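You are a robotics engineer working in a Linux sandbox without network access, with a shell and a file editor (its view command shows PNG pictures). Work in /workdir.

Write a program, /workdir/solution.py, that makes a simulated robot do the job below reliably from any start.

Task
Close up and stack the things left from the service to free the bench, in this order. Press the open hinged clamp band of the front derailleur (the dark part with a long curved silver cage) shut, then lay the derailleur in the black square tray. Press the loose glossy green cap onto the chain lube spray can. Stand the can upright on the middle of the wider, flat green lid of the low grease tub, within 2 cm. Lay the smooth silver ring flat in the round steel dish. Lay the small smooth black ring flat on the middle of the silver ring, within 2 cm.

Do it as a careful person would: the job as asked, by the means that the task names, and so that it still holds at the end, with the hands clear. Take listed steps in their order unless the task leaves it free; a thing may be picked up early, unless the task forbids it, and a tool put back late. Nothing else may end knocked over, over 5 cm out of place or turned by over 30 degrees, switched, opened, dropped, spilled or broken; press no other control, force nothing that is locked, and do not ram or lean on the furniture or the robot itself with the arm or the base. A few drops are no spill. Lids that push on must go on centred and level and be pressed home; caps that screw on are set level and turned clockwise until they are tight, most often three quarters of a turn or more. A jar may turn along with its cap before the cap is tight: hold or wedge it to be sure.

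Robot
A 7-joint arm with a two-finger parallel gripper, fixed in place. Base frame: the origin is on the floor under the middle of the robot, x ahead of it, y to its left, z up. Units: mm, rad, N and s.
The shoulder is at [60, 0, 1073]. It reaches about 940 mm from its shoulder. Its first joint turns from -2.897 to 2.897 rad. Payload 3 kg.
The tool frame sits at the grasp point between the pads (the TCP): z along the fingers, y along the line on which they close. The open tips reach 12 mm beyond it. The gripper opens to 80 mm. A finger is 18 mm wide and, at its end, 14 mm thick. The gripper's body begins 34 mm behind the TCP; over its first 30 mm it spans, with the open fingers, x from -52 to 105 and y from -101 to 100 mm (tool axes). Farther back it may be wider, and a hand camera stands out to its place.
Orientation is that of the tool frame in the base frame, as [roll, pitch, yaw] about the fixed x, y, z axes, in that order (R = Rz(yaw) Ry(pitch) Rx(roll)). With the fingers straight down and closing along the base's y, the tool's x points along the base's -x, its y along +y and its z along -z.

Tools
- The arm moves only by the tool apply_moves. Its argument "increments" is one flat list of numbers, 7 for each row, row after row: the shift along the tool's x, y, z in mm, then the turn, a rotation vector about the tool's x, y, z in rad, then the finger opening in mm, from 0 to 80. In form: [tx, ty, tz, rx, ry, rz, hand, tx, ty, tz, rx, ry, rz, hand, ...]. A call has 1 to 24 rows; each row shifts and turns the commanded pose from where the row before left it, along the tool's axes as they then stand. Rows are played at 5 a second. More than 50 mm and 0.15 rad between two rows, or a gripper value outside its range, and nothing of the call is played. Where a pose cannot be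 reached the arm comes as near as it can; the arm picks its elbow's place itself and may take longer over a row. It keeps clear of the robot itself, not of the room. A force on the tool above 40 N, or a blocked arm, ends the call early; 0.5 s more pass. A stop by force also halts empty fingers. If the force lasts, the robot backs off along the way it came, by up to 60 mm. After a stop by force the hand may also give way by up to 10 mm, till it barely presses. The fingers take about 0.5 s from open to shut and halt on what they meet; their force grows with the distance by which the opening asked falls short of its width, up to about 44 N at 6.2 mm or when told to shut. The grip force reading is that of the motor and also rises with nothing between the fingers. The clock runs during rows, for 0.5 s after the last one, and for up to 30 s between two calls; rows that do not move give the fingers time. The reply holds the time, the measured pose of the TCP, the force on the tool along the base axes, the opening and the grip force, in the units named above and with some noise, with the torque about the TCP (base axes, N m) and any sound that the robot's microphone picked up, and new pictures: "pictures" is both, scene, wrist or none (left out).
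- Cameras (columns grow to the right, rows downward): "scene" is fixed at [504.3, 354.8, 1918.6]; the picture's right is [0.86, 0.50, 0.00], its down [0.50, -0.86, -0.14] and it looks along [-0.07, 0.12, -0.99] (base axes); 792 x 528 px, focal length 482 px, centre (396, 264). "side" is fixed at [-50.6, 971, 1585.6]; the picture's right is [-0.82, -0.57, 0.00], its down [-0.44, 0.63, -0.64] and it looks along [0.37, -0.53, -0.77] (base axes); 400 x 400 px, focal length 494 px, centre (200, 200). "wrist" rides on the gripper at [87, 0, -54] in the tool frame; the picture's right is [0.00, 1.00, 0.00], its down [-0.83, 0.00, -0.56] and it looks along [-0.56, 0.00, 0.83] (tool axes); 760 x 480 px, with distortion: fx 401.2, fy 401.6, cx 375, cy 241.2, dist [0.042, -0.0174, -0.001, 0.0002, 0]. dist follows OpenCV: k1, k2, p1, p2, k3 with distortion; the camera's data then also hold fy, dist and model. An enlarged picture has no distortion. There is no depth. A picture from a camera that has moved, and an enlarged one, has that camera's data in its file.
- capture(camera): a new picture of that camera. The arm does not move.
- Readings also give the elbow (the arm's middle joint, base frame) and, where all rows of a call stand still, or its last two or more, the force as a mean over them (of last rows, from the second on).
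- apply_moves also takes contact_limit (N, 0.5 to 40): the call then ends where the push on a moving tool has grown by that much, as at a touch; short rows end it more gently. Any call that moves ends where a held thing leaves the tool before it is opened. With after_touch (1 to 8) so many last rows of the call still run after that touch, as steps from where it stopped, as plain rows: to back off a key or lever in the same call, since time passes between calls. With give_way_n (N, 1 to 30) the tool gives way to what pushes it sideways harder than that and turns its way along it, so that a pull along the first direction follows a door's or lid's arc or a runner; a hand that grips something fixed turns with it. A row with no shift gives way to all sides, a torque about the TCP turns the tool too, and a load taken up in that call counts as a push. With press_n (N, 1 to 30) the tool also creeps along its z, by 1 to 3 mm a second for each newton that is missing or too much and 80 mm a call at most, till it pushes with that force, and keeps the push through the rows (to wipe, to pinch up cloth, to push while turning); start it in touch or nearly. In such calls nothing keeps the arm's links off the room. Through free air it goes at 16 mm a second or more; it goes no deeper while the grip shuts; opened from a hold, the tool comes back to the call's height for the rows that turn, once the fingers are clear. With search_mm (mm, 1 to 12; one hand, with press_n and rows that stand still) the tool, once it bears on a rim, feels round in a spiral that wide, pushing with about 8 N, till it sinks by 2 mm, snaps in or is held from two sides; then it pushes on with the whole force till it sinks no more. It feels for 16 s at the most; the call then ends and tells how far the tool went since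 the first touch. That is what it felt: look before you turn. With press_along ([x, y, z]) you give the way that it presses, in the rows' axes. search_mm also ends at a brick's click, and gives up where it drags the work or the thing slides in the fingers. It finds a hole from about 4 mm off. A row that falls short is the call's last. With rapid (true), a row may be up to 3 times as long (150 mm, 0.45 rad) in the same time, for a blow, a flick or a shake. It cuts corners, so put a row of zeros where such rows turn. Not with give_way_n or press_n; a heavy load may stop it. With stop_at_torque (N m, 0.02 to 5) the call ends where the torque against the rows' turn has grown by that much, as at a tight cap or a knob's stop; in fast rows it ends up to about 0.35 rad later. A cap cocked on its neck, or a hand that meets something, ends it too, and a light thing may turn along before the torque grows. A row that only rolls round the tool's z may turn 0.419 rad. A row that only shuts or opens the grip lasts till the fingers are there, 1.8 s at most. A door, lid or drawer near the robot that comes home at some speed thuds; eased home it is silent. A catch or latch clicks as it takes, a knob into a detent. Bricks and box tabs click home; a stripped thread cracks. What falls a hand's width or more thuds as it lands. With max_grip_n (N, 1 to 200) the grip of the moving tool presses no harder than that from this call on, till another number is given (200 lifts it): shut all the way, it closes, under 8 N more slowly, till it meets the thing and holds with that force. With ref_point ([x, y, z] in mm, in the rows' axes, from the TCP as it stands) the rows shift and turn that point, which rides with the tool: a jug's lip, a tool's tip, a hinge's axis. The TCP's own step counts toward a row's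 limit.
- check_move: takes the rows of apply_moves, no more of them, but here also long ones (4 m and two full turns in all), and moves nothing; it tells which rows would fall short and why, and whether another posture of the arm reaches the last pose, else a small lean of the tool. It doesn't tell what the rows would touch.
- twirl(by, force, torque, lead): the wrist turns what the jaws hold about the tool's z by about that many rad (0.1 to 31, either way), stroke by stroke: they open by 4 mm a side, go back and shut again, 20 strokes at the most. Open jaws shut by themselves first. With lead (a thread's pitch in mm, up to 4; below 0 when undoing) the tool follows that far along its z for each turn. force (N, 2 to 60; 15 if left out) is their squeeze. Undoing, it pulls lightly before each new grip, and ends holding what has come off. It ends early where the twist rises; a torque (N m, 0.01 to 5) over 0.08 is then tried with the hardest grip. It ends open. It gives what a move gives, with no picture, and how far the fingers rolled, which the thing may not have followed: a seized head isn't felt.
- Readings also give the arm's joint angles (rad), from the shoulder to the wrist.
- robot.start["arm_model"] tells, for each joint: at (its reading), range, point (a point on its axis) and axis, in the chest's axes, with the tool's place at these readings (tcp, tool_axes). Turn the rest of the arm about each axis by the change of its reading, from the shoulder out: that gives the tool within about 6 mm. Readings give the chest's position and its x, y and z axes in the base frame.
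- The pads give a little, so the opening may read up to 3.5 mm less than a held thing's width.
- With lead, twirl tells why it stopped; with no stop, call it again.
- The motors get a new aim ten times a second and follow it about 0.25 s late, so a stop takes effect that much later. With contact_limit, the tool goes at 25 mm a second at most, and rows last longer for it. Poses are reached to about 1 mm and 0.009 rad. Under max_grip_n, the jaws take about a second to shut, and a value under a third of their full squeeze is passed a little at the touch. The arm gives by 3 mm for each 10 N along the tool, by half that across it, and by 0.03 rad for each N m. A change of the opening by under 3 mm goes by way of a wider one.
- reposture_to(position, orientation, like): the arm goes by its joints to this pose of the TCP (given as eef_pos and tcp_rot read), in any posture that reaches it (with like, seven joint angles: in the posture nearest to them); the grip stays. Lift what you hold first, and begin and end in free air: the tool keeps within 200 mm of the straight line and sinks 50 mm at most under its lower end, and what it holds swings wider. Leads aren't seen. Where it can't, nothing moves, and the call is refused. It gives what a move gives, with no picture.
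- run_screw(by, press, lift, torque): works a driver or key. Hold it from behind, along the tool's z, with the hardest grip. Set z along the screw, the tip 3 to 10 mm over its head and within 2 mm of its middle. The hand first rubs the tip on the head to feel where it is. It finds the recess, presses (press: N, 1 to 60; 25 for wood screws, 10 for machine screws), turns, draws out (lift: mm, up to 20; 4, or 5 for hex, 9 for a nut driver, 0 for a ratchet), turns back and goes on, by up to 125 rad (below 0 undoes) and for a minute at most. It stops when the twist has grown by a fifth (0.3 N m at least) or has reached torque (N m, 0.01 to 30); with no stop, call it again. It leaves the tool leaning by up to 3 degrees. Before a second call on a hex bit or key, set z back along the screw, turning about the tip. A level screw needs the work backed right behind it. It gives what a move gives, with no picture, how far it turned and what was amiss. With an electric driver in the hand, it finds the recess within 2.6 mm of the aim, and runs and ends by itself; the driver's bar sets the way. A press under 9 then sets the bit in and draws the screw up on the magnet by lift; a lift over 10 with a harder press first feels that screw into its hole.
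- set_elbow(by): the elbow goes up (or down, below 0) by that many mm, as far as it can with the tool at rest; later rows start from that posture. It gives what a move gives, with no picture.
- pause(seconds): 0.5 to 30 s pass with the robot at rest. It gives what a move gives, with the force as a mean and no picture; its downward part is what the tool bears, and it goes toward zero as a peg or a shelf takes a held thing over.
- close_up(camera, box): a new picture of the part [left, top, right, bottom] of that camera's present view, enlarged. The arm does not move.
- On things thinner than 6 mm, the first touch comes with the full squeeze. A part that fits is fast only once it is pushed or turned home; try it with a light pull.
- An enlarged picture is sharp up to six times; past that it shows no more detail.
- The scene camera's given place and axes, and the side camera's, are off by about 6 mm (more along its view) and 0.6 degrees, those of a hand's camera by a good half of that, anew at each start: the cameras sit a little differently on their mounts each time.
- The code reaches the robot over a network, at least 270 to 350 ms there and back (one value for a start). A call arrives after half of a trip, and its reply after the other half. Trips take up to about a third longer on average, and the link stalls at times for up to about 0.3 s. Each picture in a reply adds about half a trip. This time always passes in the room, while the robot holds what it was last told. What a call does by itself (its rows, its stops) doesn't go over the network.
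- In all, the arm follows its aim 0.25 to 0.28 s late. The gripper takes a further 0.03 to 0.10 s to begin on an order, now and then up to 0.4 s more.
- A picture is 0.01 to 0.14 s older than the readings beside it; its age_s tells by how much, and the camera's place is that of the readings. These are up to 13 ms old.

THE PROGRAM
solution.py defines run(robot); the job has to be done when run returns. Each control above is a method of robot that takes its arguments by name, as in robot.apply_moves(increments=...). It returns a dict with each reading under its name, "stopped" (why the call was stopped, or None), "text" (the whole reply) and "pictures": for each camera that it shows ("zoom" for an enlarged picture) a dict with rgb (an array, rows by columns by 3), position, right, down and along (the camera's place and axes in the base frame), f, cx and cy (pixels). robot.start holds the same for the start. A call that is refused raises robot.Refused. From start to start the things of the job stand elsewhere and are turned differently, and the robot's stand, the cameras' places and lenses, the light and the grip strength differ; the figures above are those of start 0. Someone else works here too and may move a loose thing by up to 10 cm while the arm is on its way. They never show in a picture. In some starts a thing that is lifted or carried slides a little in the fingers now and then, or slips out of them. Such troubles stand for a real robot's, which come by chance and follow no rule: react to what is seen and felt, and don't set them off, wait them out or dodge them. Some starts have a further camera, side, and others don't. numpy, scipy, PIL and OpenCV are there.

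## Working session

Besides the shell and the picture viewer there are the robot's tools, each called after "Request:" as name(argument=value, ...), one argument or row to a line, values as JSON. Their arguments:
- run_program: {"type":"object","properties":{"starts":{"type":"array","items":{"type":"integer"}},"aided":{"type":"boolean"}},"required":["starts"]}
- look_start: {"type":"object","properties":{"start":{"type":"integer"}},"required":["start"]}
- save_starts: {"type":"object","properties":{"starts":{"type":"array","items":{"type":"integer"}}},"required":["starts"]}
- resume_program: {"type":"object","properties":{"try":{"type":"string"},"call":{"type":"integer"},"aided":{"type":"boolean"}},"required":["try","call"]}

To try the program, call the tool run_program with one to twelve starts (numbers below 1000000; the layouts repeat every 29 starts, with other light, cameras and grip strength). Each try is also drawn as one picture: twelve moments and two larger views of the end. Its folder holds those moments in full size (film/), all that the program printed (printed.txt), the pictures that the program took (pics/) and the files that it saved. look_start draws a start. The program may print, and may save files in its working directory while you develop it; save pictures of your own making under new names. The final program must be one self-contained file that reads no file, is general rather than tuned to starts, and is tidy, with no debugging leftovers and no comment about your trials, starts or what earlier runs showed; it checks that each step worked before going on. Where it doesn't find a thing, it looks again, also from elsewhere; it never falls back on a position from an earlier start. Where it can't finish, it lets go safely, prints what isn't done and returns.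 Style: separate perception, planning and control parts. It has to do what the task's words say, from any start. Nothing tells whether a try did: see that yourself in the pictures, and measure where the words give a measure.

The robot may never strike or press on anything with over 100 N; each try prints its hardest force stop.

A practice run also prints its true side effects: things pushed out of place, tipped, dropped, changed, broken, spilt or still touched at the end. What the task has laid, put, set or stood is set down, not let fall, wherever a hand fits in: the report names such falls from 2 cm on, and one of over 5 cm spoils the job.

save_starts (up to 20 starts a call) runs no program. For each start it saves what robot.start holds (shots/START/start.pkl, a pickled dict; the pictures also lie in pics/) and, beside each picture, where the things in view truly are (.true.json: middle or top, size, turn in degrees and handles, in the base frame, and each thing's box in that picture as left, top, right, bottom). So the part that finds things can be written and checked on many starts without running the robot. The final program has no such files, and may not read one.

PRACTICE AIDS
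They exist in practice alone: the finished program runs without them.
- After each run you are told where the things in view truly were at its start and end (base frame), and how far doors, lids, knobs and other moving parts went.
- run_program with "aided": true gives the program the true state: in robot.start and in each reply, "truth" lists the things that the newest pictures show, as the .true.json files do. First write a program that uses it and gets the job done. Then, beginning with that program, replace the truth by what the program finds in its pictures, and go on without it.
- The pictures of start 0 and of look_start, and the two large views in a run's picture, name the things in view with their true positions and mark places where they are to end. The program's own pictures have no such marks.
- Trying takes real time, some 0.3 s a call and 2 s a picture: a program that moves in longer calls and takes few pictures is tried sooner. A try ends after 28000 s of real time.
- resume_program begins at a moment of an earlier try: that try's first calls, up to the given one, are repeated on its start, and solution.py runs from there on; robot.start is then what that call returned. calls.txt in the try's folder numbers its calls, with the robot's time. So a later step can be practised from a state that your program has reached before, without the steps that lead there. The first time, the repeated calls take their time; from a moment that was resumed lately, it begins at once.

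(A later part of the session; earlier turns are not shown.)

```bash
cd /workdir && cat src/p1_perception.py
```

```text
# ======================================================================================
# Perception: cameras, the shapes of the things, and finding those shapes in pictures
# ======================================================================================


def camera_pose(picture):
    axes = np.column_stack([picture["right"], picture["down"], picture["along"]])
    return Pose(picture["position"], Rotation.from_matrix(axes).as_matrix())


class View:
    """One picture and its camera's pose as given; mount is a measured correction of that pose."""

    def __init__(self, picture, given=None, mount=None):
        self.rgb = picture["rgb"]
        self.height, self.width = self.rgb.shape[:2]
        self.given = given or camera_pose(picture)
        self.pose = self.given @ (mount or Pose())
        self.focal = np.array([picture["f"], picture.get("fy", picture["f"])])
        self.centre = np.array([picture["cx"], picture["cy"]]) - 0.5
        self.distortion = picture.get("dist")
        self.usable = np.zeros((self.height, self.width), np.float32)
        self.usable[3:-3, 3:-3] = 1
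        self.tone = np.log(self.rgb.astype(np.float32) + 15)
        self._slopes = None

    def project(self, points):
        c = self.pose.local(points)
        n = c[..., :2] / np.maximum(c[..., 2:], 1.0)
        if self.distortion is not None:
            k1, k2, p1, p2 = self.distortion[:4]
            x, y = n[..., 0], n[..., 1]
            r = np.minimum(x * x + y * y, 2.0)
            gain = 1 + k1 * r + k2 * r * r
            n = np.stack([x * gain + 2 * p1 * x * y + p2 * (r + 2 * x * x),
                          y * gain + 2 * p2 * x * y + p1 * (r + 2 * y * y)], -1)
        return n * self.focal + self.centre

    def on_plane(self, pixels, z):
        n = (np.asarray(pixels, float).reshape(-1, 2) - self.centre) / self.focal
        if self.distortion is not None:
            n = cv2.undistortPoints(n[:, None], np.eye(3), np.array(self.distortion, float))[:, 0]
        rays = np.column_stack([n, np.ones(len(n))]) @ self.pose.R.T
        return self.pose.p + rays * ((z - self.pose.p[2]) / np.minimum(rays[:, 2:], -1e-3))

    def mm_per_pixel(self, points):
        return np.maximum(self.pose.local(points)[..., 2], 1.0) / self.focal[0]

    @staticmethod
    def sample(image, pixels):
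        grid = np.clip(pixels, -9, 9000).astype(np.float32)
        grid = grid if grid.ndim == 3 else grid[:, None]
        values = cv2.remap(image, grid, None, cv2.INTER_LINEAR)
        return values.reshape(pixels.shape[:-1] + image.shape[2:])

    def sees(self, pixels):
        return self.sample(self.usable, pixels) > 0.99

    def hide(self, points, margin=4):
        """Leave out the part of the picture that the hull of these points covers."""
        points = points[self.pose.local(points)[:, 2] > 8]
        if len(points) > 2:
            hull = cv2.convexHull(np.clip(self.project(points), -4000, 4000).astype(np.int32))
            cv2.fillConvexPoly(self.usable, hull, 0)
            cv2.polylines(self.usable, [hull], True, 0, 2 * margin)

    def colours(self, points):
        """The colours at those of the points that are in view."""
        pixels = self.project(points)
        return self.sample(self.rgb, pixels)[self.sees(pixels)].astype(float) + 1

    @property
    def slopes(self):
        if self._slopes is None:
            self._slopes = tone_slopes(self.tone, 0.8)
        return self._slopes

    def from_above(self, corner, cells, step):
        """The picture laid flat on a level plane: its tones, and where they are usable."""
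        grid = lattice(np.arange(cells[0]), np.arange(cells[1]), [0]) * step + corner
        pixels = self.project(grid).reshape(cells[0], cells[1], 2)
        shrink = step / float(np.median(self.mm_per_pixel(grid[::97])))
        tone = cv2.GaussianBlur(self.tone, (0, 0), 0.4 * shrink) if shrink > 1.2 else self.tone
        return self.sample(tone, pixels), self.sees(pixels)


def tone_slopes(tone, sigma):
    """Slopes of the three colour tones along the columns and along the rows."""
    smooth = cv2.GaussianBlur(tone, (0, 0), sigma)
    return cv2.Scharr(smooth, -1, 1, 0, scale=1 / 32), cv2.Scharr(smooth, -1, 0, 1, scale=1 / 32)


# ---------------------------------------------------------------------------- shapes


def trace(corners, spacing, closed=True):
    """Points and tangents along a polyline."""
    corners = np.asarray(corners, float)
    if closed:
        corners = np.vstack([corners, corners[:1]])
    steps = np.diff(corners, axis=0)
    ends = np.cumsum(np.linalg.norm(steps, axis=1))
    along = np.arange(spacing / 2, ends[-1], spacing)
    side = np.searchsorted(ends, along)
    tangents = steps[side] / np.linalg.norm(steps[side], axis=1, keepdims=True)
    return corners[side + 1] - tangents * (ends[side] - along)[:, None], tangents


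def level(corners, z):
    return np.column_stack([np.asarray(corners, float), np.full(len(corners), float(z))])


def oval(x, y, short, long, degrees, z):
    return Pose([x, y, z], about_z(math.radians(degrees))).world(circle(0.5, 0, 24) * [short, long, 1])


def rounded_box(half_x, half_y, radius, z):
    arc = circle(radius, 0, 24)
    return np.vstack([arc[np.arange(6 * k, 6 * k + 7) % 24] + [sx * (half_x - radius), sy * (half_y - radius), z]
                      for k, (sx, sy) in enumerate([(1, 1), (-1, 1), (-1, -1), (1, -1)])])


def joined(traces):
    return np.vstack([t[0] for t in traces]), np.vstack([t[1] for t in traces])


class Turned:
    """A round thing: its section as (radius, height) corners, with the origin under its foot.

    rims are the circles that show as edges, walls the stretches whose outline shows, and
    marks the circles that are looked for from above.
    """

    def __init__(self, name, section, rims, walls, marks, looks_right):
        self.name, self.rims, self.walls, self.looks_right = name, rims, walls, looks_right
        self.radius, self.height = np.max(section, axis=0)
        self.turns, self.step = [0.0], min(1.6, self.radius / 14)
        self.marks = [(z, trace(circle(r, 0, 72), 0.7), 1.0) for r, z in marks]
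        self.hull = np.vstack([circle(r, z, 20) for r, z in section if r > 0])
        self.parts = [self.hull]
        outline = np.vstack([section, trace(level(section, 0), 11)[0][:, :2]])
        self.skin = np.vstack([circle(r, z, 1 + int(0.7 * r)) for r, z in outline])
        solid = np.zeros((int(self.height * 4) + 17, int(self.radius * 4) + 17), np.uint8)
        cv2.fillPoly(solid, [np.round(np.array(section) * 4 + 8).astype(np.int32)], 1)
        self._solid = solid > 0

    def blocks(self, points, eye, start=1.5):
        """Which of the points (own frame) the thing's own body hides from the eye."""
        rays = eye - points
        rays /= np.linalg.norm(rays, axis=1, keepdims=True)
        along = np.arange(start, math.hypot(2 * self.radius, self.height), 1.0)
        q = points[:, None] + rays[:, None] * along[None, :, None]
        row = np.clip(q[..., 2] * 4 + 8.5, 0, self._solid.shape[0] - 1).astype(int)
        column = np.clip(np.hypot(q[..., 0], q[..., 1]) * 4 + 8.5, 0, self._solid.shape[1] - 1).astype(int)
        return self._solid[row, column].sum(1) > 1

    def edges(self, eye):
        """Points and tangents (own frame) of the edges that show from the eye."""
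        points, tangents = joined([trace(circle(r, z, 72), 1.2 + r / 25) for r, z in self.rims])
        outward = points * [1, 1, 0] / np.hypot(points[:, :1], points[:, 1:2])
        hidden = self.blocks(points + 0.5 * outward, eye) & self.blocks(points - 0.5 * outward, eye)
        traces = [(points[~hidden], tangents[~hidden])]
        away, bearing = math.hypot(eye[0], eye[1]), math.atan2(eye[1], eye[0])
        for r0, z0, r1, z1 in self.walls:
            cosine = (r0 + (r1 - r0) * (eye[2] - z0) / (z1 - z0)) / max(away, 1e-6)
            for side in (-1, 1) if abs(cosine) < 0.95 else ():
                out = heading(bearing + side * math.acos(cosine))
                line, along = trace([out * r0 + UP * z0, out * r1 + UP * z1], 2.0, closed=False)
                hidden = self.blocks(line + out, eye)
                traces.append((line[~hidden], along[~hidden]))
        return joined(traces)


class Rounded(Turned):
    """A convex, glossy round thing: its highlights wander, so only its outline and rims count."""

    def __init__(self, name, section, rims, marks, looks_right):
        super().__init__(name, section, rims, [], marks, looks_right)
        self._surface = np.vstack([circle(r, z, 90) for r, z in section if r > 0])

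    def edges(self, eye):
        middle = UP * self.height / 2
        rays = (self._surface - eye) @ rot(swing(UP, unit(middle - eye)))
        flat = rays[:, :2] / rays[:, 2:] * np.linalg.norm(middle - eye)
        order = cv2.convexHull(flat.astype(np.float32), returnPoints=False)[:, 0]
        order = np.append(order, order[0])
        ends = np.append(0, np.cumsum(np.linalg.norm(np.diff(flat[order], axis=0), axis=1)))
        along = np.arange(0.5, ends[-1] - 0.5, 1.5)
        before, after = (np.column_stack([np.interp(along + k, ends, c) for c in self._surface[order].T])
                         for k in (-0.5, 0.5))
        outline = (before + after) / 2, (after - before) / np.linalg.norm(after - before, axis=1, keepdims=True)
        return joined([outline, super().edges(eye)]) if self.rims else outline


class Outlined:
    """A thing known by lines on it; marks are the level ones that are looked for from above."""

    def __init__(self, name, lines, marks, parts, turns, step, looks_right):
        self.name, self.marks, self.turns, self.step, self.looks_right = name, marks, turns, step, looks_right
        self.parts = parts
        self.hull = self.skin = np.vstack(parts)
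        self._edges = joined(lines)
        self.radius = np.hypot(self.hull[:, 0], self.hull[:, 1]).max()
        self.height = self.hull[:, 2].max()

    def edges(self, eye):
        return self._edges


def brightness(view, pose, points):
    colours = view.colours(pose.world(points))
    return colours.mean(1) if len(colours) > 3 else np.full(1, np.nan)


def is_green(colours):
    return (colours[..., 1] > 1.16 * colours[..., 0] + 3) & (colours[..., 1] > 1.06 * colours[..., 2] + 2)


def green_share(view, pose, points):
    colours = view.colours(pose.world(points))
    return is_green(colours).mean() if len(colours) > 3 else np.nan


def disc(radius, z):
    return np.vstack([circle(radius * k / 4, z, 10 * k) for k in range(1, 5)])


def looks_black_ring(view, pose):
    """Its glossy top may shine, so it is told by being thin: the ground shows in and around it."""
    close, apart = (np.median(brightness(view, pose, circle(r, 10, 40))) for r in (21, 28))
    hole = np.percentile(brightness(view, pose, disc(10, 10)), 80)
    return 0.68 < close / apart < 1.05 and 0.78 < close / hole < 1.45


def looks_silver_ring(view, pose):
    band = brightness(view, pose, circle(18.5, 12, 40))
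    around = np.median(brightness(view, pose, circle(31, 6, 40)))
    return np.percentile(band, 20) > 0.5 * around and not green_share(view, pose, circle(18.5, 12, 40)) > 0.3


def looks_dish(view, pose):
    return np.median(brightness(view, pose, disc(50, 13))) > 0.8 * np.median(brightness(view, pose, circle(88, 20, 60)))


def looks_cap(view, pose):
    return green_share(view, pose, disc(24, 30)) > 0.55


def looks_tub(view, pose):
    return green_share(view, pose, circle(38, 49, 60)) > 0.8


def looks_can(view, pose):
    nozzle = np.median(brightness(view, pose, disc(6, 161)))
    return nozzle > 70 and not green_share(view, pose, disc(24, 142)) > 0.4


def looks_capped_can(view, pose):
    return green_share(view, pose, disc(24, 160)) > 0.55


def looks_tray(view, pose):
    inside = np.median(brightness(view, pose, lattice(np.arange(-70, 71, 14), np.arange(-84, 85, 14), [25])))
    return inside < 0.75 * np.median(brightness(view, pose, trace(rounded_box(108, 124, 20, 25), 8)[0]))


def looks_derailleur(view, pose):
    return np.median(brightness(view, pose, lattice([-6, 0, 6, 12], np.arange(-42, 25, 5), [12]))) < 170


def ring_shape(name, inner, outer, height, looks_right):
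    section = [(inner, 0), (outer, 0), (outer, height), (inner, height)]
    top = [(inner, height), (outer, height)]
    return Turned(name, section, top + [(inner, 0), (outer, 0)], [(outer, 0, outer, height)], top, looks_right)


BLACK_RING = ring_shape("black ring", 14.5, 17.35, 9.8, looks_black_ring)
SILVER_RING = ring_shape("silver ring", 14.5, 22.1, 11.8, looks_silver_ring)
DISH_FLOOR = 13.2
DISH = Turned("steel dish", [(0, 0), (64, 0), (74.2, 41.6), (72, 41.6), (63.2, 12.7), (0, 12.7)],
              [(74.2, 41.6), (63.2, 12.7)], [], [(74.2, 41.6), (63.2, 12.7)], looks_dish)
CAP_SECTION = [(32.5, 0), (31.7, 41), (31.3, 42.9), (30.2, 44.5), (28.6, 45.6), (26.7, 46), (0, 46)]
CAP = Rounded("green cap", [(0, 0)] + CAP_SECTION, [], [(31.5, 43)], looks_cap)
TUB = Turned("grease tub", [(0, 0), (39, 0), (39, 35), (43, 35), (43, 47.5), (42, 49), (0, 49)],
             [(42.5, 48.6), (38.9, 1.5)], [(39, 0, 39, 35)], [(42.5, 48.5)], looks_tub)
CAN = Turned("spray can", [(0, 0), (32.6, 0), (32.6, 125), (24, 141), (16.5, 146), (16.5, 149.5), (8, 149.5),
                           (8, 161.5), (0, 161.5)],
             [(32.7, 0), (32.5, 124), (16.2, 149.4), (13.1, 149.5), (7.8, 160)], [(32.6, 3, 32.6, 123)],
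             [(32.6, 2), (32.5, 124), (16.2, 149.5), (13.1, 149.5), (7.8, 160)], looks_can)
CAP_SEAT = 130.3
CAPPED_CAN = Rounded("capped spray can", [(0, 0), (32.6, 0)] + [(r, CAP_SEAT + z) for r, z in CAP_SECTION],
                     [(32.6, CAP_SEAT)], [(31.5, 173), (32.6, 2)], looks_capped_can)

TRAY_FLOOR, TRAY_RIM, TRAY_INSIDE = 3.5, 34.0, (73.0, 88.0)
TRAY = Outlined("black tray",
                [trace(rounded_box(87.5, 102.8, 13, TRAY_RIM), 4), trace(rounded_box(81.7, 97, 13, TRAY_RIM), 8)],
                [(TRAY_RIM, trace(rounded_box(87.5, 102.8, 13, 0), 1.5), 1.0)],
                [np.vstack([trace(rounded_box(73 + k, 88 + k, 13, z), 8)[0] for k, z in [(3, 3), (9, 34), (15, 34)]])],
                np.radians(np.arange(0, 180, 3)), 2.5, looks_tray)

# The derailleur's frame: z up from its foot, x along the clamp's hinge towards the cage.
HINGE = np.array([-26.2, -22.7, 17.0])
BAND_CENTRE, BAND_RADIUS, BAND_WIDTH = np.array([-26.2, -4.7, 17.3]), 17.2, 16.0
CAGE_TOP = [(-1.4, -85.5), (-4.9, -78.9), (18.6, -65.5), (21.5, -57.5), (34.9, -37.5), (45.2, -13.1), (49.9, 13.2),
            (47.2, 31.4), (37.7, 44.3), (40.4, 52.0), (51.8, 53.2), (65.2, 48.9), (69.1, 42.2), (66.0, 8.0),
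            (56.9, -27.5), (40.5, -56.0), (19.8, -74.9)]
CAGE_HOLES = [(51.3, 43.0, 6.1, 21.9, 77), (56.6, 19.4, 8.0, 20.6, 4), (54.1, -6.2, 6.6, 6.6, 0),
              (50.3, -23.9, 6.7, 6.7, 0), (37.9, -45.8, 9.8, 24.8, 144)]
CAGE_LOW = [(-16.2, -92.0), (-20.2, -84.8), (3.8, -70.7), (6.3, -62.4), (19.5, -41.5), (29.5, -15.0), (34.3, 11.0),
< truncated lines 310-443 >
... pose, score
        self.match, self.share = shape_support(view, shape, pose)


def refitted(view, shape, sighting):
    """A fit may catch on the wrong one of two close edges; try it from all around as well."""
    for offset in circle(4.5, 0, 8) if sighting.match < 0.88 else ():
        trial = Sighting(view, shape, fit_shape([view], shape, sighting.pose.shifted(offset)))
        if trial.match > sighting.match + 0.03 and trial.share > 0.9 * sighting.share:
            sighting = trial
    return sighting


def direction_field(view, corner, cells, step):
    """Edges of the picture laid flat, as complex numbers at twice their normal's angle."""
    tone, usable = view.from_above(corner, cells, step)
    along_y, along_x = tone_slopes(tone, 0.9)
    doubled = ((along_x + 1j * along_y) ** 2).sum(2)
    usable = cv2.erode(usable.astype(np.uint8), np.ones((5, 5)))
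    return (doubled / (np.abs(doubled) + 0.035 ** 2) * usable).astype(np.complex64)


def search_upright(view, shape, low, high, base, count=4):
    """The likeliest upright poses of the shape on a support at height base, within a box."""
    step = max(shape.step, 0.75 * float(view.mm_per_pixel(np.append((low + high) / 2, base))))
    pad = shape.radius + 4 * step
    corner = np.array([low[0] - pad, low[1] - pad, base])
    cells = [fft.next_fast_len(int((high[k] - low[k] + 2 * pad) / step)) for k in (0, 1)]
    fields = {z: fft.fft2(direction_field(view, corner + UP * z, cells, step)) for z in {m[0] for m in shape.marks}}
    total = sum(weight for _, _, weight in shape.marks)
    best, best_turn = np.full(cells, -1.0, np.float32), np.zeros(cells, np.float32)
    for turn in shape.turns:
        R, product = about_z(turn), 0
        for z, (points, tangents), weight in shape.marks:
            cell = np.round(points @ R.T / step).astype(int)
            t = tangents @ R.T
            stencil = np.zeros(cells, np.complex64)
            np.add.at(stencil, (cell[:, 0], cell[:, 1]), -(t[:, 0] + 1j * t[:, 1]) ** 2 * weight / total / len(t))
            product = product + fields[z] * np.conj(fft.fft2(stencil))
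        score = fft.ifft2(product).real
        best_turn[score > best] = turn
        best = np.maximum(best, score)
    edge = int(pad / step)
    inner = np.zeros(cells, bool)
    inner[edge:-edge, edge:-edge] = True
    peaks = np.argwhere(inner & (best > 0.2) & (best == ndimage.maximum_filter(best, int(14 / step))))
    found = []
    for i, j in sorted(peaks, key=lambda cell: -best[cell[0], cell[1]])[:30]:
        pose = Pose(corner + [i * step, j * step, 0], about_z(best_turn[i, j]))
        sighting = Sighting(view, shape, fit_shape([view], shape, pose), float(best[i, j]))
        if shape.looks_right(view, sighting.pose):
            found.append(sighting)
            if len(found) == count:
                break
    return sorted(found, key=lambda s: -s.match - s.score)


def search_fallen(view, shape, middle, reach, tilt, moves):
    """Sightings of the cap or the capped can at about this tilt, from green patches level with the middle."""
    corner, cells = middle - [reach, reach, 0], int(2 * reach / 3)
    tone, usable = view.from_above(corner, (cells, cells), 3.0)
    green = ndimage.binary_fill_holes(is_green(np.exp(tone) - 14) & usable)
    depth = cv2.GaussianBlur(3 * ndimage.distance_transform_edt(green), (0, 0), 1.5)
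    found = []
    for cell in np.argwhere((depth > 12) & (depth < 40) & (depth == ndimage.maximum_filter(depth, 15))):
        starts = [Pose(corner + [*(3 * cell), 0], tipped(bearing, tilt)) @ Pose(UP * (CAP.height / 2 - shape.height))
                  for bearing in BEARINGS]
        starts.sort(key=lambda start: -shape_support(view, shape, start, 3.0)[0])
        trials = [Sighting(view, shape, fit_shape([view], shape, start, moves, FROM_AFAR), 0.6) for start in starts[:5]]
        found.append(max(trials, key=lambda s: s.match))
    return found


def right_way_round(view, pose):
    """The cap's outline hardly tells its ends apart, but the open one is darker than the wall beside it."""
    turned = pose @ Pose(UP * CAP.height, rot([0.0, math.pi, 0.0]))
    open_near, shut_near = sorted([pose, turned], key=lambda trial: trial.local(view.pose.p)[2])
    sight = unit(open_near.local(view.pose.p) - UP * CAP.height / 2)
    if not 0.15 < -sight[2] < 0.93:
        return pose
    rim = circle(32, 0, 120)
    rim = rim[rim[:, :2] @ unit(sight[:2]) > 12]
    end, wall = (np.median(brightness(view, open_near, points)) for points in (0.85 * rim, rim + UP * 12))
    return open_near if end < 0.85 * wall else shut_near


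def as_fallen(view, shape, sighting):
    """A thing that fell may lean on something, and the cap may lie either way round."""
    pose = fit_shape([view], shape, right_way_round(view, sighting.pose) if shape is CAP else sighting.pose)
    free = fit_shape([view], shape, pose, np.eye(6), (6.0, 3.0) + FROM_NEAR, 0.3)
    if isinstance(shape, Turned):
        pose, free = (Pose(p.p, tipped(p.bearing, p.tilt)) for p in (pose, free))
    resting, leaning = Sighting(view, shape, pose), Sighting(view, shape, free)
    leaning.match -= 0.07
    return max(resting, leaning, key=lambda s: s.match)


def band_opening(view, pose):
    """The angle by which the derailleur's band stands open in the picture."""
    angles = np.radians(np.arange(0, 111, 5))
    edges = [band_edges(angle) for angle in angles]
    return angles[np.argmax([support(view, pose.world(p), t @ pose.R.T)[0] for p, t in edges])]


def held_pose(view, shape, expected, tool):
    """Where a held thing is: between the pads it can only slide and turn about their line."""
    x, y, z = tool.R.T
    moves = np.array([[*x, 0, 0, 0], [*y, 0, 0, 0], [*z, 0, 0, 0], [0, 0, 0, *y]])
    best = Sighting(view, shape, fit_shape([view], shape, expected, moves[1:2]))
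    for count, reaches in (3, FROM_NEAR), (3, FROM_AFAR), (4, FROM_AFAR):
        trial = Sighting(view, shape, fit_shape([view], shape, expected, moves[:count], reaches, 0.3))
        if trial.match > best.match + 0.1 and trial.share > 0.8 * best.share and trial.pose.gap(expected)[0] < 18:
            best = trial
    return best.pose


def clutter(view, centre, half):
    """Points of a level square at which the picture shows the edges of things."""
    corner = centre - [half, half, 0]
    tone, usable = view.from_above(corner, (int(half * 2), int(half * 2)), 1.0)
    strength = np.hypot(*tone_slopes(tone, 1.0)).mean(2) * cv2.erode(usable.astype(np.uint8), np.ones((7, 7)))
    if not strength.any():
        return np.zeros((0, 3))
    busy = strength > 3 * np.percentile(strength[strength > 0], 40) + 0.025
    cells = np.argwhere(cv2.blur(busy.astype(np.float32), (3, 3))[::3, ::3] > 0.3) * 3
    return level(cells, 0) + corner


# ---------------------------------------------------------------------------- calibration


def peak_offset(scores):
    """The place of the highest score, between cells, and how firm it is in each direction."""
    i, j = np.unravel_index(scores.argmax(), scores.shape)
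    if scores[i, j] < 0.7 or min(i, j) == 0 or max(i, j) == len(scores) - 1:
        return None
    q = scores[i - 1:i + 2, j - 1:j + 2]
    cross = (q[2, 2] + q[0, 0] - q[0, 2] - q[2, 0]) / 4
    bend = -np.array([[q[2, 1] + q[0, 1] - 2 * q[1, 1], cross], [cross, q[1, 2] + q[1, 0] - 2 * q[1, 1]]])
    firmness, directions = np.linalg.eigh(bend)
    if firmness[0] < 1e-4:
        return None
    fraction = np.linalg.solve(bend, [q[2, 1] - q[0, 1], q[1, 2] - q[1, 0]]) / 2
    if np.abs(fraction).max() > 1.5:
        return None
    return np.array([i, j]) - len(scores) // 2 + fraction, (directions * np.sqrt(firmness / firmness[1])).T


def grain_ties(views, centre, reach, half=220, patch=16):
    """Pairs of rays from two pictures that meet the same spot of the bench's grain."""
    corner, flats, ties = centre - [half, half, 0], [], []
    for view in views:
        tone, usable = view.from_above(corner, (2 * half, 2 * half), 1.0)
        grey = tone.mean(2)
        dark = ndimage.maximum_filter(grey < np.percentile(grey, 80) - 0.7, 9)
        grain = cv2.GaussianBlur(grey, (0, 0), 0.8) - cv2.GaussianBlur(grey, (0, 0), 4)
        flats.append((view, grain, ndimage.minimum_filter(usable & ~dark, 2 * patch)))
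    spots = lattice(*[np.arange(patch + reach, 2 * half - patch - reach, 20)] * 2).astype(int)
    for k, (first, grain, plain) in enumerate(flats):
        for second, other, also_plain in flats[k + 1:]:
            for i, j in spots[(plain & also_plain)[spots[:, 0], spots[:, 1]]]:
                wide = patch + reach
                peak = peak_offset(cv2.matchTemplate(other[i - wide:i + wide, j - wide:j + wide],
                                                     grain[i - patch:i + patch, j - patch:j + patch],
                                                     cv2.TM_CCOEFF_NORMED))
                if peak:
                    spot = corner + [i, j, 0]
                    rays = first.pose.local(spot), second.pose.local(spot + [*peak[0], 0])
                    ties.append(([first.given.p, second.given.p], [first.given.R, second.given.R], rays, peak[1]))
    return [np.array(column) for column in zip(*ties)]


def calibrate(views, centre):
    """The hand camera's mount correction and the bench's height, or None if they stay unsure."""
    x = np.append(np.zeros(6), centre[2])
    for reach in (28, 5):
        for view in views:
            view.pose = view.given @ Pose(x[:3], rot(x[3:6] / 300))
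        ties = grain_ties(views, np.append(centre[:2], x[6]), reach)
        if not ties or len(ties[0]) < 40:
            return None
        places, axes, rays, firmness = ties

        def misfit(y):
            eyes = places + axes @ y[:3]
            lines = np.einsum("nkij,nkj->nki", axes, rays @ rot(y[3:6] / 300).T)
            spots = (eyes + lines * (y[6] - eyes[..., 2:]) / lines[..., 2:])[..., :2]
            return np.append(np.einsum("nij,nj->ni", firmness, spots[:, 0] - spots[:, 1]), 0.02 * y[:6])

        for scale in (3.0, 1.0, 0.3):
            x = least_squares(misfit, x, loss="cauchy", f_scale=scale).x
    if np.median(np.abs(misfit(x))) > 0.3:
        return None
    return Pose(x[:3], rot(x[3:6] / 300)), x[6]


# ---------------------------------------------------------------------------- the bench

CARRIERS = {TRAY: (TRAY_FLOOR, 85), DISH: (DISH_FLOOR, 60), TUB: (TUB.height, 32), SILVER_RING: (SILVER_RING.height, 14)}
MAY_REST_ON = {DERAILLEUR: [TRAY], CAP: [DISH, TUB], CAPPED_CAN: [TUB], SILVER_RING: [DISH],
               BLACK_RING: [DISH, SILVER_RING]}
# The match that tells a thing from what looks like it; a little less confirms it where it was before.
SURE_MATCH = {DERAILLEUR: 0.64, TRAY: 0.64, CAN: 0.64, CAP: 0.7, CAPPED_CAN: 0.68, TUB: 0.75, DISH: 0.75,
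              SILVER_RING: 0.72, BLACK_RING: 0.86}


class Bench:
    """What is known of the bench: its height, and where each thing was seen first (its home) and last.

    Things that were dropped or have gone from their place are upset: they may lie in any way.
    """

    def __init__(self):
        self.height = 760.0  # A usual workbench, until calibration has measured this one.
        self.poses, self.homes, self.upset = {}, {}, set()

    def set_height(self, height):
        self.poses = {shape: pose.raised(height - self.height) for shape, pose in self.poses.items()}
        self.height = height

    def supports(self, shape):
        """The top, middle and radius of each known thing on which this shape may rest."""
        return [(self.poses[c].p[2] + CARRIERS[c][0], self.poses[c].p, CARRIERS[c][1])
                for c in MAY_REST_ON.get(shape, []) if c in self.poses]

    def rest_height(self, shape, point):
        return max([self.height] + [top for top, middle, radius in self.supports(shape)
                                    if flat_distance(point, middle) < radius])

    def stands(self, shape):
        pose = self.poses[shape]
        return pose.tilt < 0.15 and abs(pose.p[2] - self.rest_height(shape, pose.p)) < 6

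    def fallen(self, view, shape, low, high):
        """Sightings of the cap or the capped can on its side on the bench, and of the cap askew on the can."""
        middle, reach = np.append((low + high) / 2, self.height + shape.radius), np.max(high - low) / 2 + 90
        found = search_fallen(view, shape, middle, reach, math.pi / 2, np.eye(6)[[0, 1, 5]])
        if shape is CAP and CAN in self.poses:
            found += search_fallen(view, CAP, self.poses[CAN].p + UP * (CAP_SEAT + 25), 90, 0.4, np.eye(6)[[0, 1, 3, 4]])
        return found

    def candidates(self, view, shape, low, high):
        """Sightings of the shape within a box, on the bench or on what may carry it."""
        found = search_upright(view, shape, low, high, self.height)
        for top, middle, radius in self.supports(shape):
            if np.all(middle[:2] + radius > low) and np.all(middle[:2] - radius < high):
                found += search_upright(view, shape, middle[:2] - radius, middle[:2] + radius, top, 2)
        found = [s for s in found if abs(self.rest_height(shape, s.pose.p) - s.pose.p[2]) < 1]
        return found + (self.fallen(view, shape, low, high) if shape in self.upset & {CAP, CAPPED_CAN} else [])

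    def leads(self, view, shape, middle, reach):
        """Likely places of the shape in a far picture, the likeliest first."""
        corners = view.on_plane(lattice([0, view.width], [0, view.height]), self.height)[:, :2]
        low, high = np.maximum(corners.min(0), middle[:2] - reach), np.minimum(corners.max(0), middle[:2] + reach)
        if np.any(high - low < 50):
            return []
        found = [s for s in self.candidates(view, shape, low, high) if flat_distance(s.pose.p, middle) < reach]
        return sorted([s for s in found if s.match + s.score > 1.1], key=lambda s: -s.match - s.score)

    def recognise(self, view, shape, around, reach):
        """Look for the shape near a point of a close picture, and note where it is."""
        found = [s for s in self.candidates(view, shape, around[:2] - reach, around[:2] + reach) if s.share > 0.5]
        known = [self.poses[shape]] if shape in self.poses else []
        again = [Sighting(view, shape, fit_shape([view], shape, pose)) for pose in known]
        if shape in self.upset:
            found, again = ([as_fallen(view, shape, s) for s in sightings] for sightings in (found, again))
        needed = SURE_MATCH[shape]
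        if again and again[0].share > 0.12 and again[0].match > max([s.match - 0.03 for s in found] + [0]):
            found, needed = again, needed - 0.08 * (shape in self.homes)
        best = found and refitted(view, shape, max(found, key=lambda s: s.match))
        if not best or best.match < needed:
            self.upset |= {shape} & self.homes.keys() & MAY_REST_ON.keys()
            return None
        self.poses[shape] = best.pose
        self.homes.setdefault(shape, best.pose)
        return best.pose
```

```bash
cd /workdir && sed -n 305,448p src/p1_perception.py
```

```text
            (47.2, 31.4), (37.7, 44.3), (40.4, 52.0), (51.8, 53.2), (65.2, 48.9), (69.1, 42.2), (66.0, 8.0),
            (56.9, -27.5), (40.5, -56.0), (19.8, -74.9)]
CAGE_HOLES = [(51.3, 43.0, 6.1, 21.9, 77), (56.6, 19.4, 8.0, 20.6, 4), (54.1, -6.2, 6.6, 6.6, 0),
              (50.3, -23.9, 6.7, 6.7, 0), (37.9, -45.8, 9.8, 24.8, 144)]
CAGE_LOW = [(-16.2, -92.0), (-20.2, -84.8), (3.8, -70.7), (6.3, -62.4), (19.5, -41.5), (29.5, -15.0), (34.3, 11.0),
            (31.8, 27.0), (22.3, 40.0), (25.0, 48.5)]
FOOT = [(-12.5, -30), (-9, -43), (-3, -50.5), (4, -52.2), (11, -50), (17, -42), (22, -30), (26, -10), (26, 5),
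        (22, 18), (16, 29), (8, 34), (0, 34)]
CABLE_ARM = [(34, 52), (31, 62), (29.5, 75), (30.5, 88), (34.5, 102), (38, 114), (38, 126)]


def derailleur_shape():
    cage = [level(CAGE_TOP, 51.7)] + [oval(*hole, 51.7) for hole in CAGE_HOLES]
    screws = [oval(-3.5, y, 7.4, 7.4, 0, 27.5) for y in (12, 27.3)]
    low = trace(level(CAGE_LOW, 34.5), 2.0, closed=False)
    foot = trace(level(FOOT, 6), 2.0, closed=False)
    lines = [trace(loop, 1.5) for loop in cage + screws + [oval(4.7, -9.6, 15.2, 15.2, 0, 5.5)]] + [low, foot]
    marks = [(51.7, joined([trace(loop, 1.0) for loop in cage]), 3.0), (34.5, low, 1.0)]
    top, under, base, arm = (trace(level(line, z), 8)[0] for line, z in
                             [(CAGE_TOP, 52), (CAGE_LOW, 33), (FOOT, 0), (CABLE_ARM, 36)])
    parts = [np.vstack([top, under, base]), np.vstack([arm - [4, 0, 0], arm + [4, 0, 5]]),
             lattice([-35, -19], [-24, -12, 0, 12, 22], [0, 17, 34])]
    return Outlined("derailleur", lines, marks, parts, np.radians(np.arange(0, 360, 4)), 1.6, looks_derailleur)


DERAILLEUR = derailleur_shape()


def band_edges(angle):
    """The edges of the clamp's hinged half (derailleur's frame) when it is open by the angle."""
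    arc = [BAND_CENTRE - HINGE + BAND_RADIUS * np.array([0, math.cos(a), math.sin(a)])
           for a in np.radians(np.arange(170, 14, -5))]
    side, lug = np.array([BAND_WIDTH / 2, 0, 0]), np.array([0, 45.0, 4.5])
    points, tangents = joined([trace(np.vstack([arc, lug]) + k * side, 1.0, closed=False) for k in (-1, 1)]
                              + [trace([lug - side, lug + side], 0.7, closed=False)])
    hinge = Pose(HINGE, rot([angle, 0, 0]))
    return hinge.world(points), tangents @ hinge.R.T


def finger_hulls(opening):
    """Corners (tool frame) of the tip and of the shank of each finger."""
    half = opening / 2
    tip = lattice([-9.5, 9.5], [half - 1, half + 14], [-8, 11])
    shank = np.vstack([lattice([-10, 10], [half, half + 15], [-6]), lattice([-11, 11], [half + 3, half + 29], [-36])])
    return [hull * [1, side, 1] for side in (-1, 1) for hull in (tip, shank)]


# ---------------------------------------------------------------------------- fitting


def edge_profiles(view, points, tangents, offsets):
    """Edge strength across the projected edges, at offsets in mm, for the points in view."""
    pixels = view.project(points)
    along = view.project(points + 0.3 * tangents) - pixels
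    scale = view.mm_per_pixel(points)
    length = np.linalg.norm(along, axis=1)
    keep = view.sees(pixels) & (length * scale > 0.05)
    if not keep.any():
        return keep, None, None, None, None
    pixels, scale, along = pixels[keep], scale[keep], along[keep] / length[keep, None]
    normals = along[:, ::-1] * [1, -1]
    spots = pixels[:, None] + normals[:, None] * (offsets[None, :] / scale[:, None])[..., None]
    gx, gy = (view.sample(slope, spots) for slope in view.slopes)
    across = np.linalg.norm(gx * normals[:, None, :1] + gy * normals[:, None, 1:], axis=2)
    askew = np.linalg.norm(gx * along[:, None, :1] + gy * along[:, None, 1:], axis=2)
    return keep, pixels, normals, scale, np.maximum(across - 1.5 * askew, 0) * view.sees(spots)


def saturated(strength):
    return strength ** 2 / (strength ** 2 + 0.025 ** 2)


def support(view, points, tangents, slack=0.5):
    """How well the picture bears out these edges (0 to 1), and the share of them in view."""
    slack = max(slack, 0.7 * float(np.median(view.mm_per_pixel(points))))
    keep, _, _, _, strength = edge_profiles(view, points, tangents, np.linspace(-slack, slack, 5))
    return (float(saturated(strength.max(1)).mean()) if keep.any() else 0.0), float(keep.mean())


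def shape_support(view, shape, pose, slack=0.5):
    points, tangents = shape.edges(pose.local(view.pose.p))
    return support(view, pose.world(points), tangents @ pose.R.T, slack)


def edge_matches(view, shape, pose, reach):
    """For the shape's edge points, the nearest clear edge of the picture within reach."""
    points, tangents = shape.edges(pose.local(view.pose.p))
    if len(points) < 8:
        return None
    reach = max(reach, 1.5 * float(view.mm_per_pixel(pose.world(points.mean(0)))))
    offsets = np.linspace(-reach, reach, 31)
    keep, pixels, normals, scale, strength = edge_profiles(view, pose.world(points), tangents @ pose.R.T, offsets)
    if keep.sum() < 8:
        return None
    before, at, after = strength[:, :-2], strength[:, 1:-1], strength[:, 2:]
    merit = ((at > before) & (at >= after)) * np.sqrt(at) * saturated(at) * np.exp(-(offsets[1:-1] / reach) ** 2)
    rows, best = np.arange(len(at)), merit.argmax(1)
    before, at, after = before[rows, best], at[rows, best], after[rows, best]
    fraction = np.clip(0.5 * (after - before) / np.maximum(2 * at - before - after, 1e-9), -0.5, 0.5)
    shift = (offsets[1:-1][best] + fraction * (offsets[1] - offsets[0])) / scale
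    weight = np.sqrt(saturated(at)) * (merit[rows, best] > 0) * scale
    return view, points[keep], pixels + normals * shift[:, None], normals * weight[:, None]


FROM_NEAR, FROM_AFAR = (3.0, 1.5, 0.8), (10.0, 10.0, 6.0, 3.0, 1.5, 0.8)


def fit_shape(views, shape, pose, moves=None, reaches=FROM_NEAR, reluctance=0.03):
    """Move the shape onto the pictures' edges, on its support unless other moves are given.

    moves has a row (shift, turn) in the base frame for each way in which the shape may move.
    """
    if moves is None:
        moves = np.eye(6)[[0, 1] if isinstance(shape, Turned) and abs(pose.axis[2]) > 0.9 else [0, 1, 5]]
    for reach in reaches:
        matches = [m for m in (edge_matches(view, shape, pose, reach) for view in views) if m]
        if not matches:
            break
        middle = pose.world([0, 0, shape.height / 2])

        def moved(x):
            change = x @ moves
            return pose.turned(change[3:] / 40, middle).shifted(change[:3])

        def misfit(x):
            trial = moved(x)
            terms = [((view.project(trial.world(points)) - pixels) * normals).sum(1)
                     for view, points, pixels, normals in matches]
            return np.concatenate(terms + [reluctance * x])

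        pose = moved(least_squares(misfit, np.zeros(len(moves)), loss="cauchy", f_scale=reach / 4, max_nfev=25).x)
    return pose


class Sighting:
    """Where a shape was seen: its score in the search, its edges' match and the share in view."""

    def __init__(self, view, shape, pose, score=0.0):
        self.pose, self.score = pose, score
        self.match, self.share = shape_support(view, shape, pose)


def refitted(view, shape, sighting):
    """A fit may catch on the wrong one of two close edges; try it from all around as well."""
```

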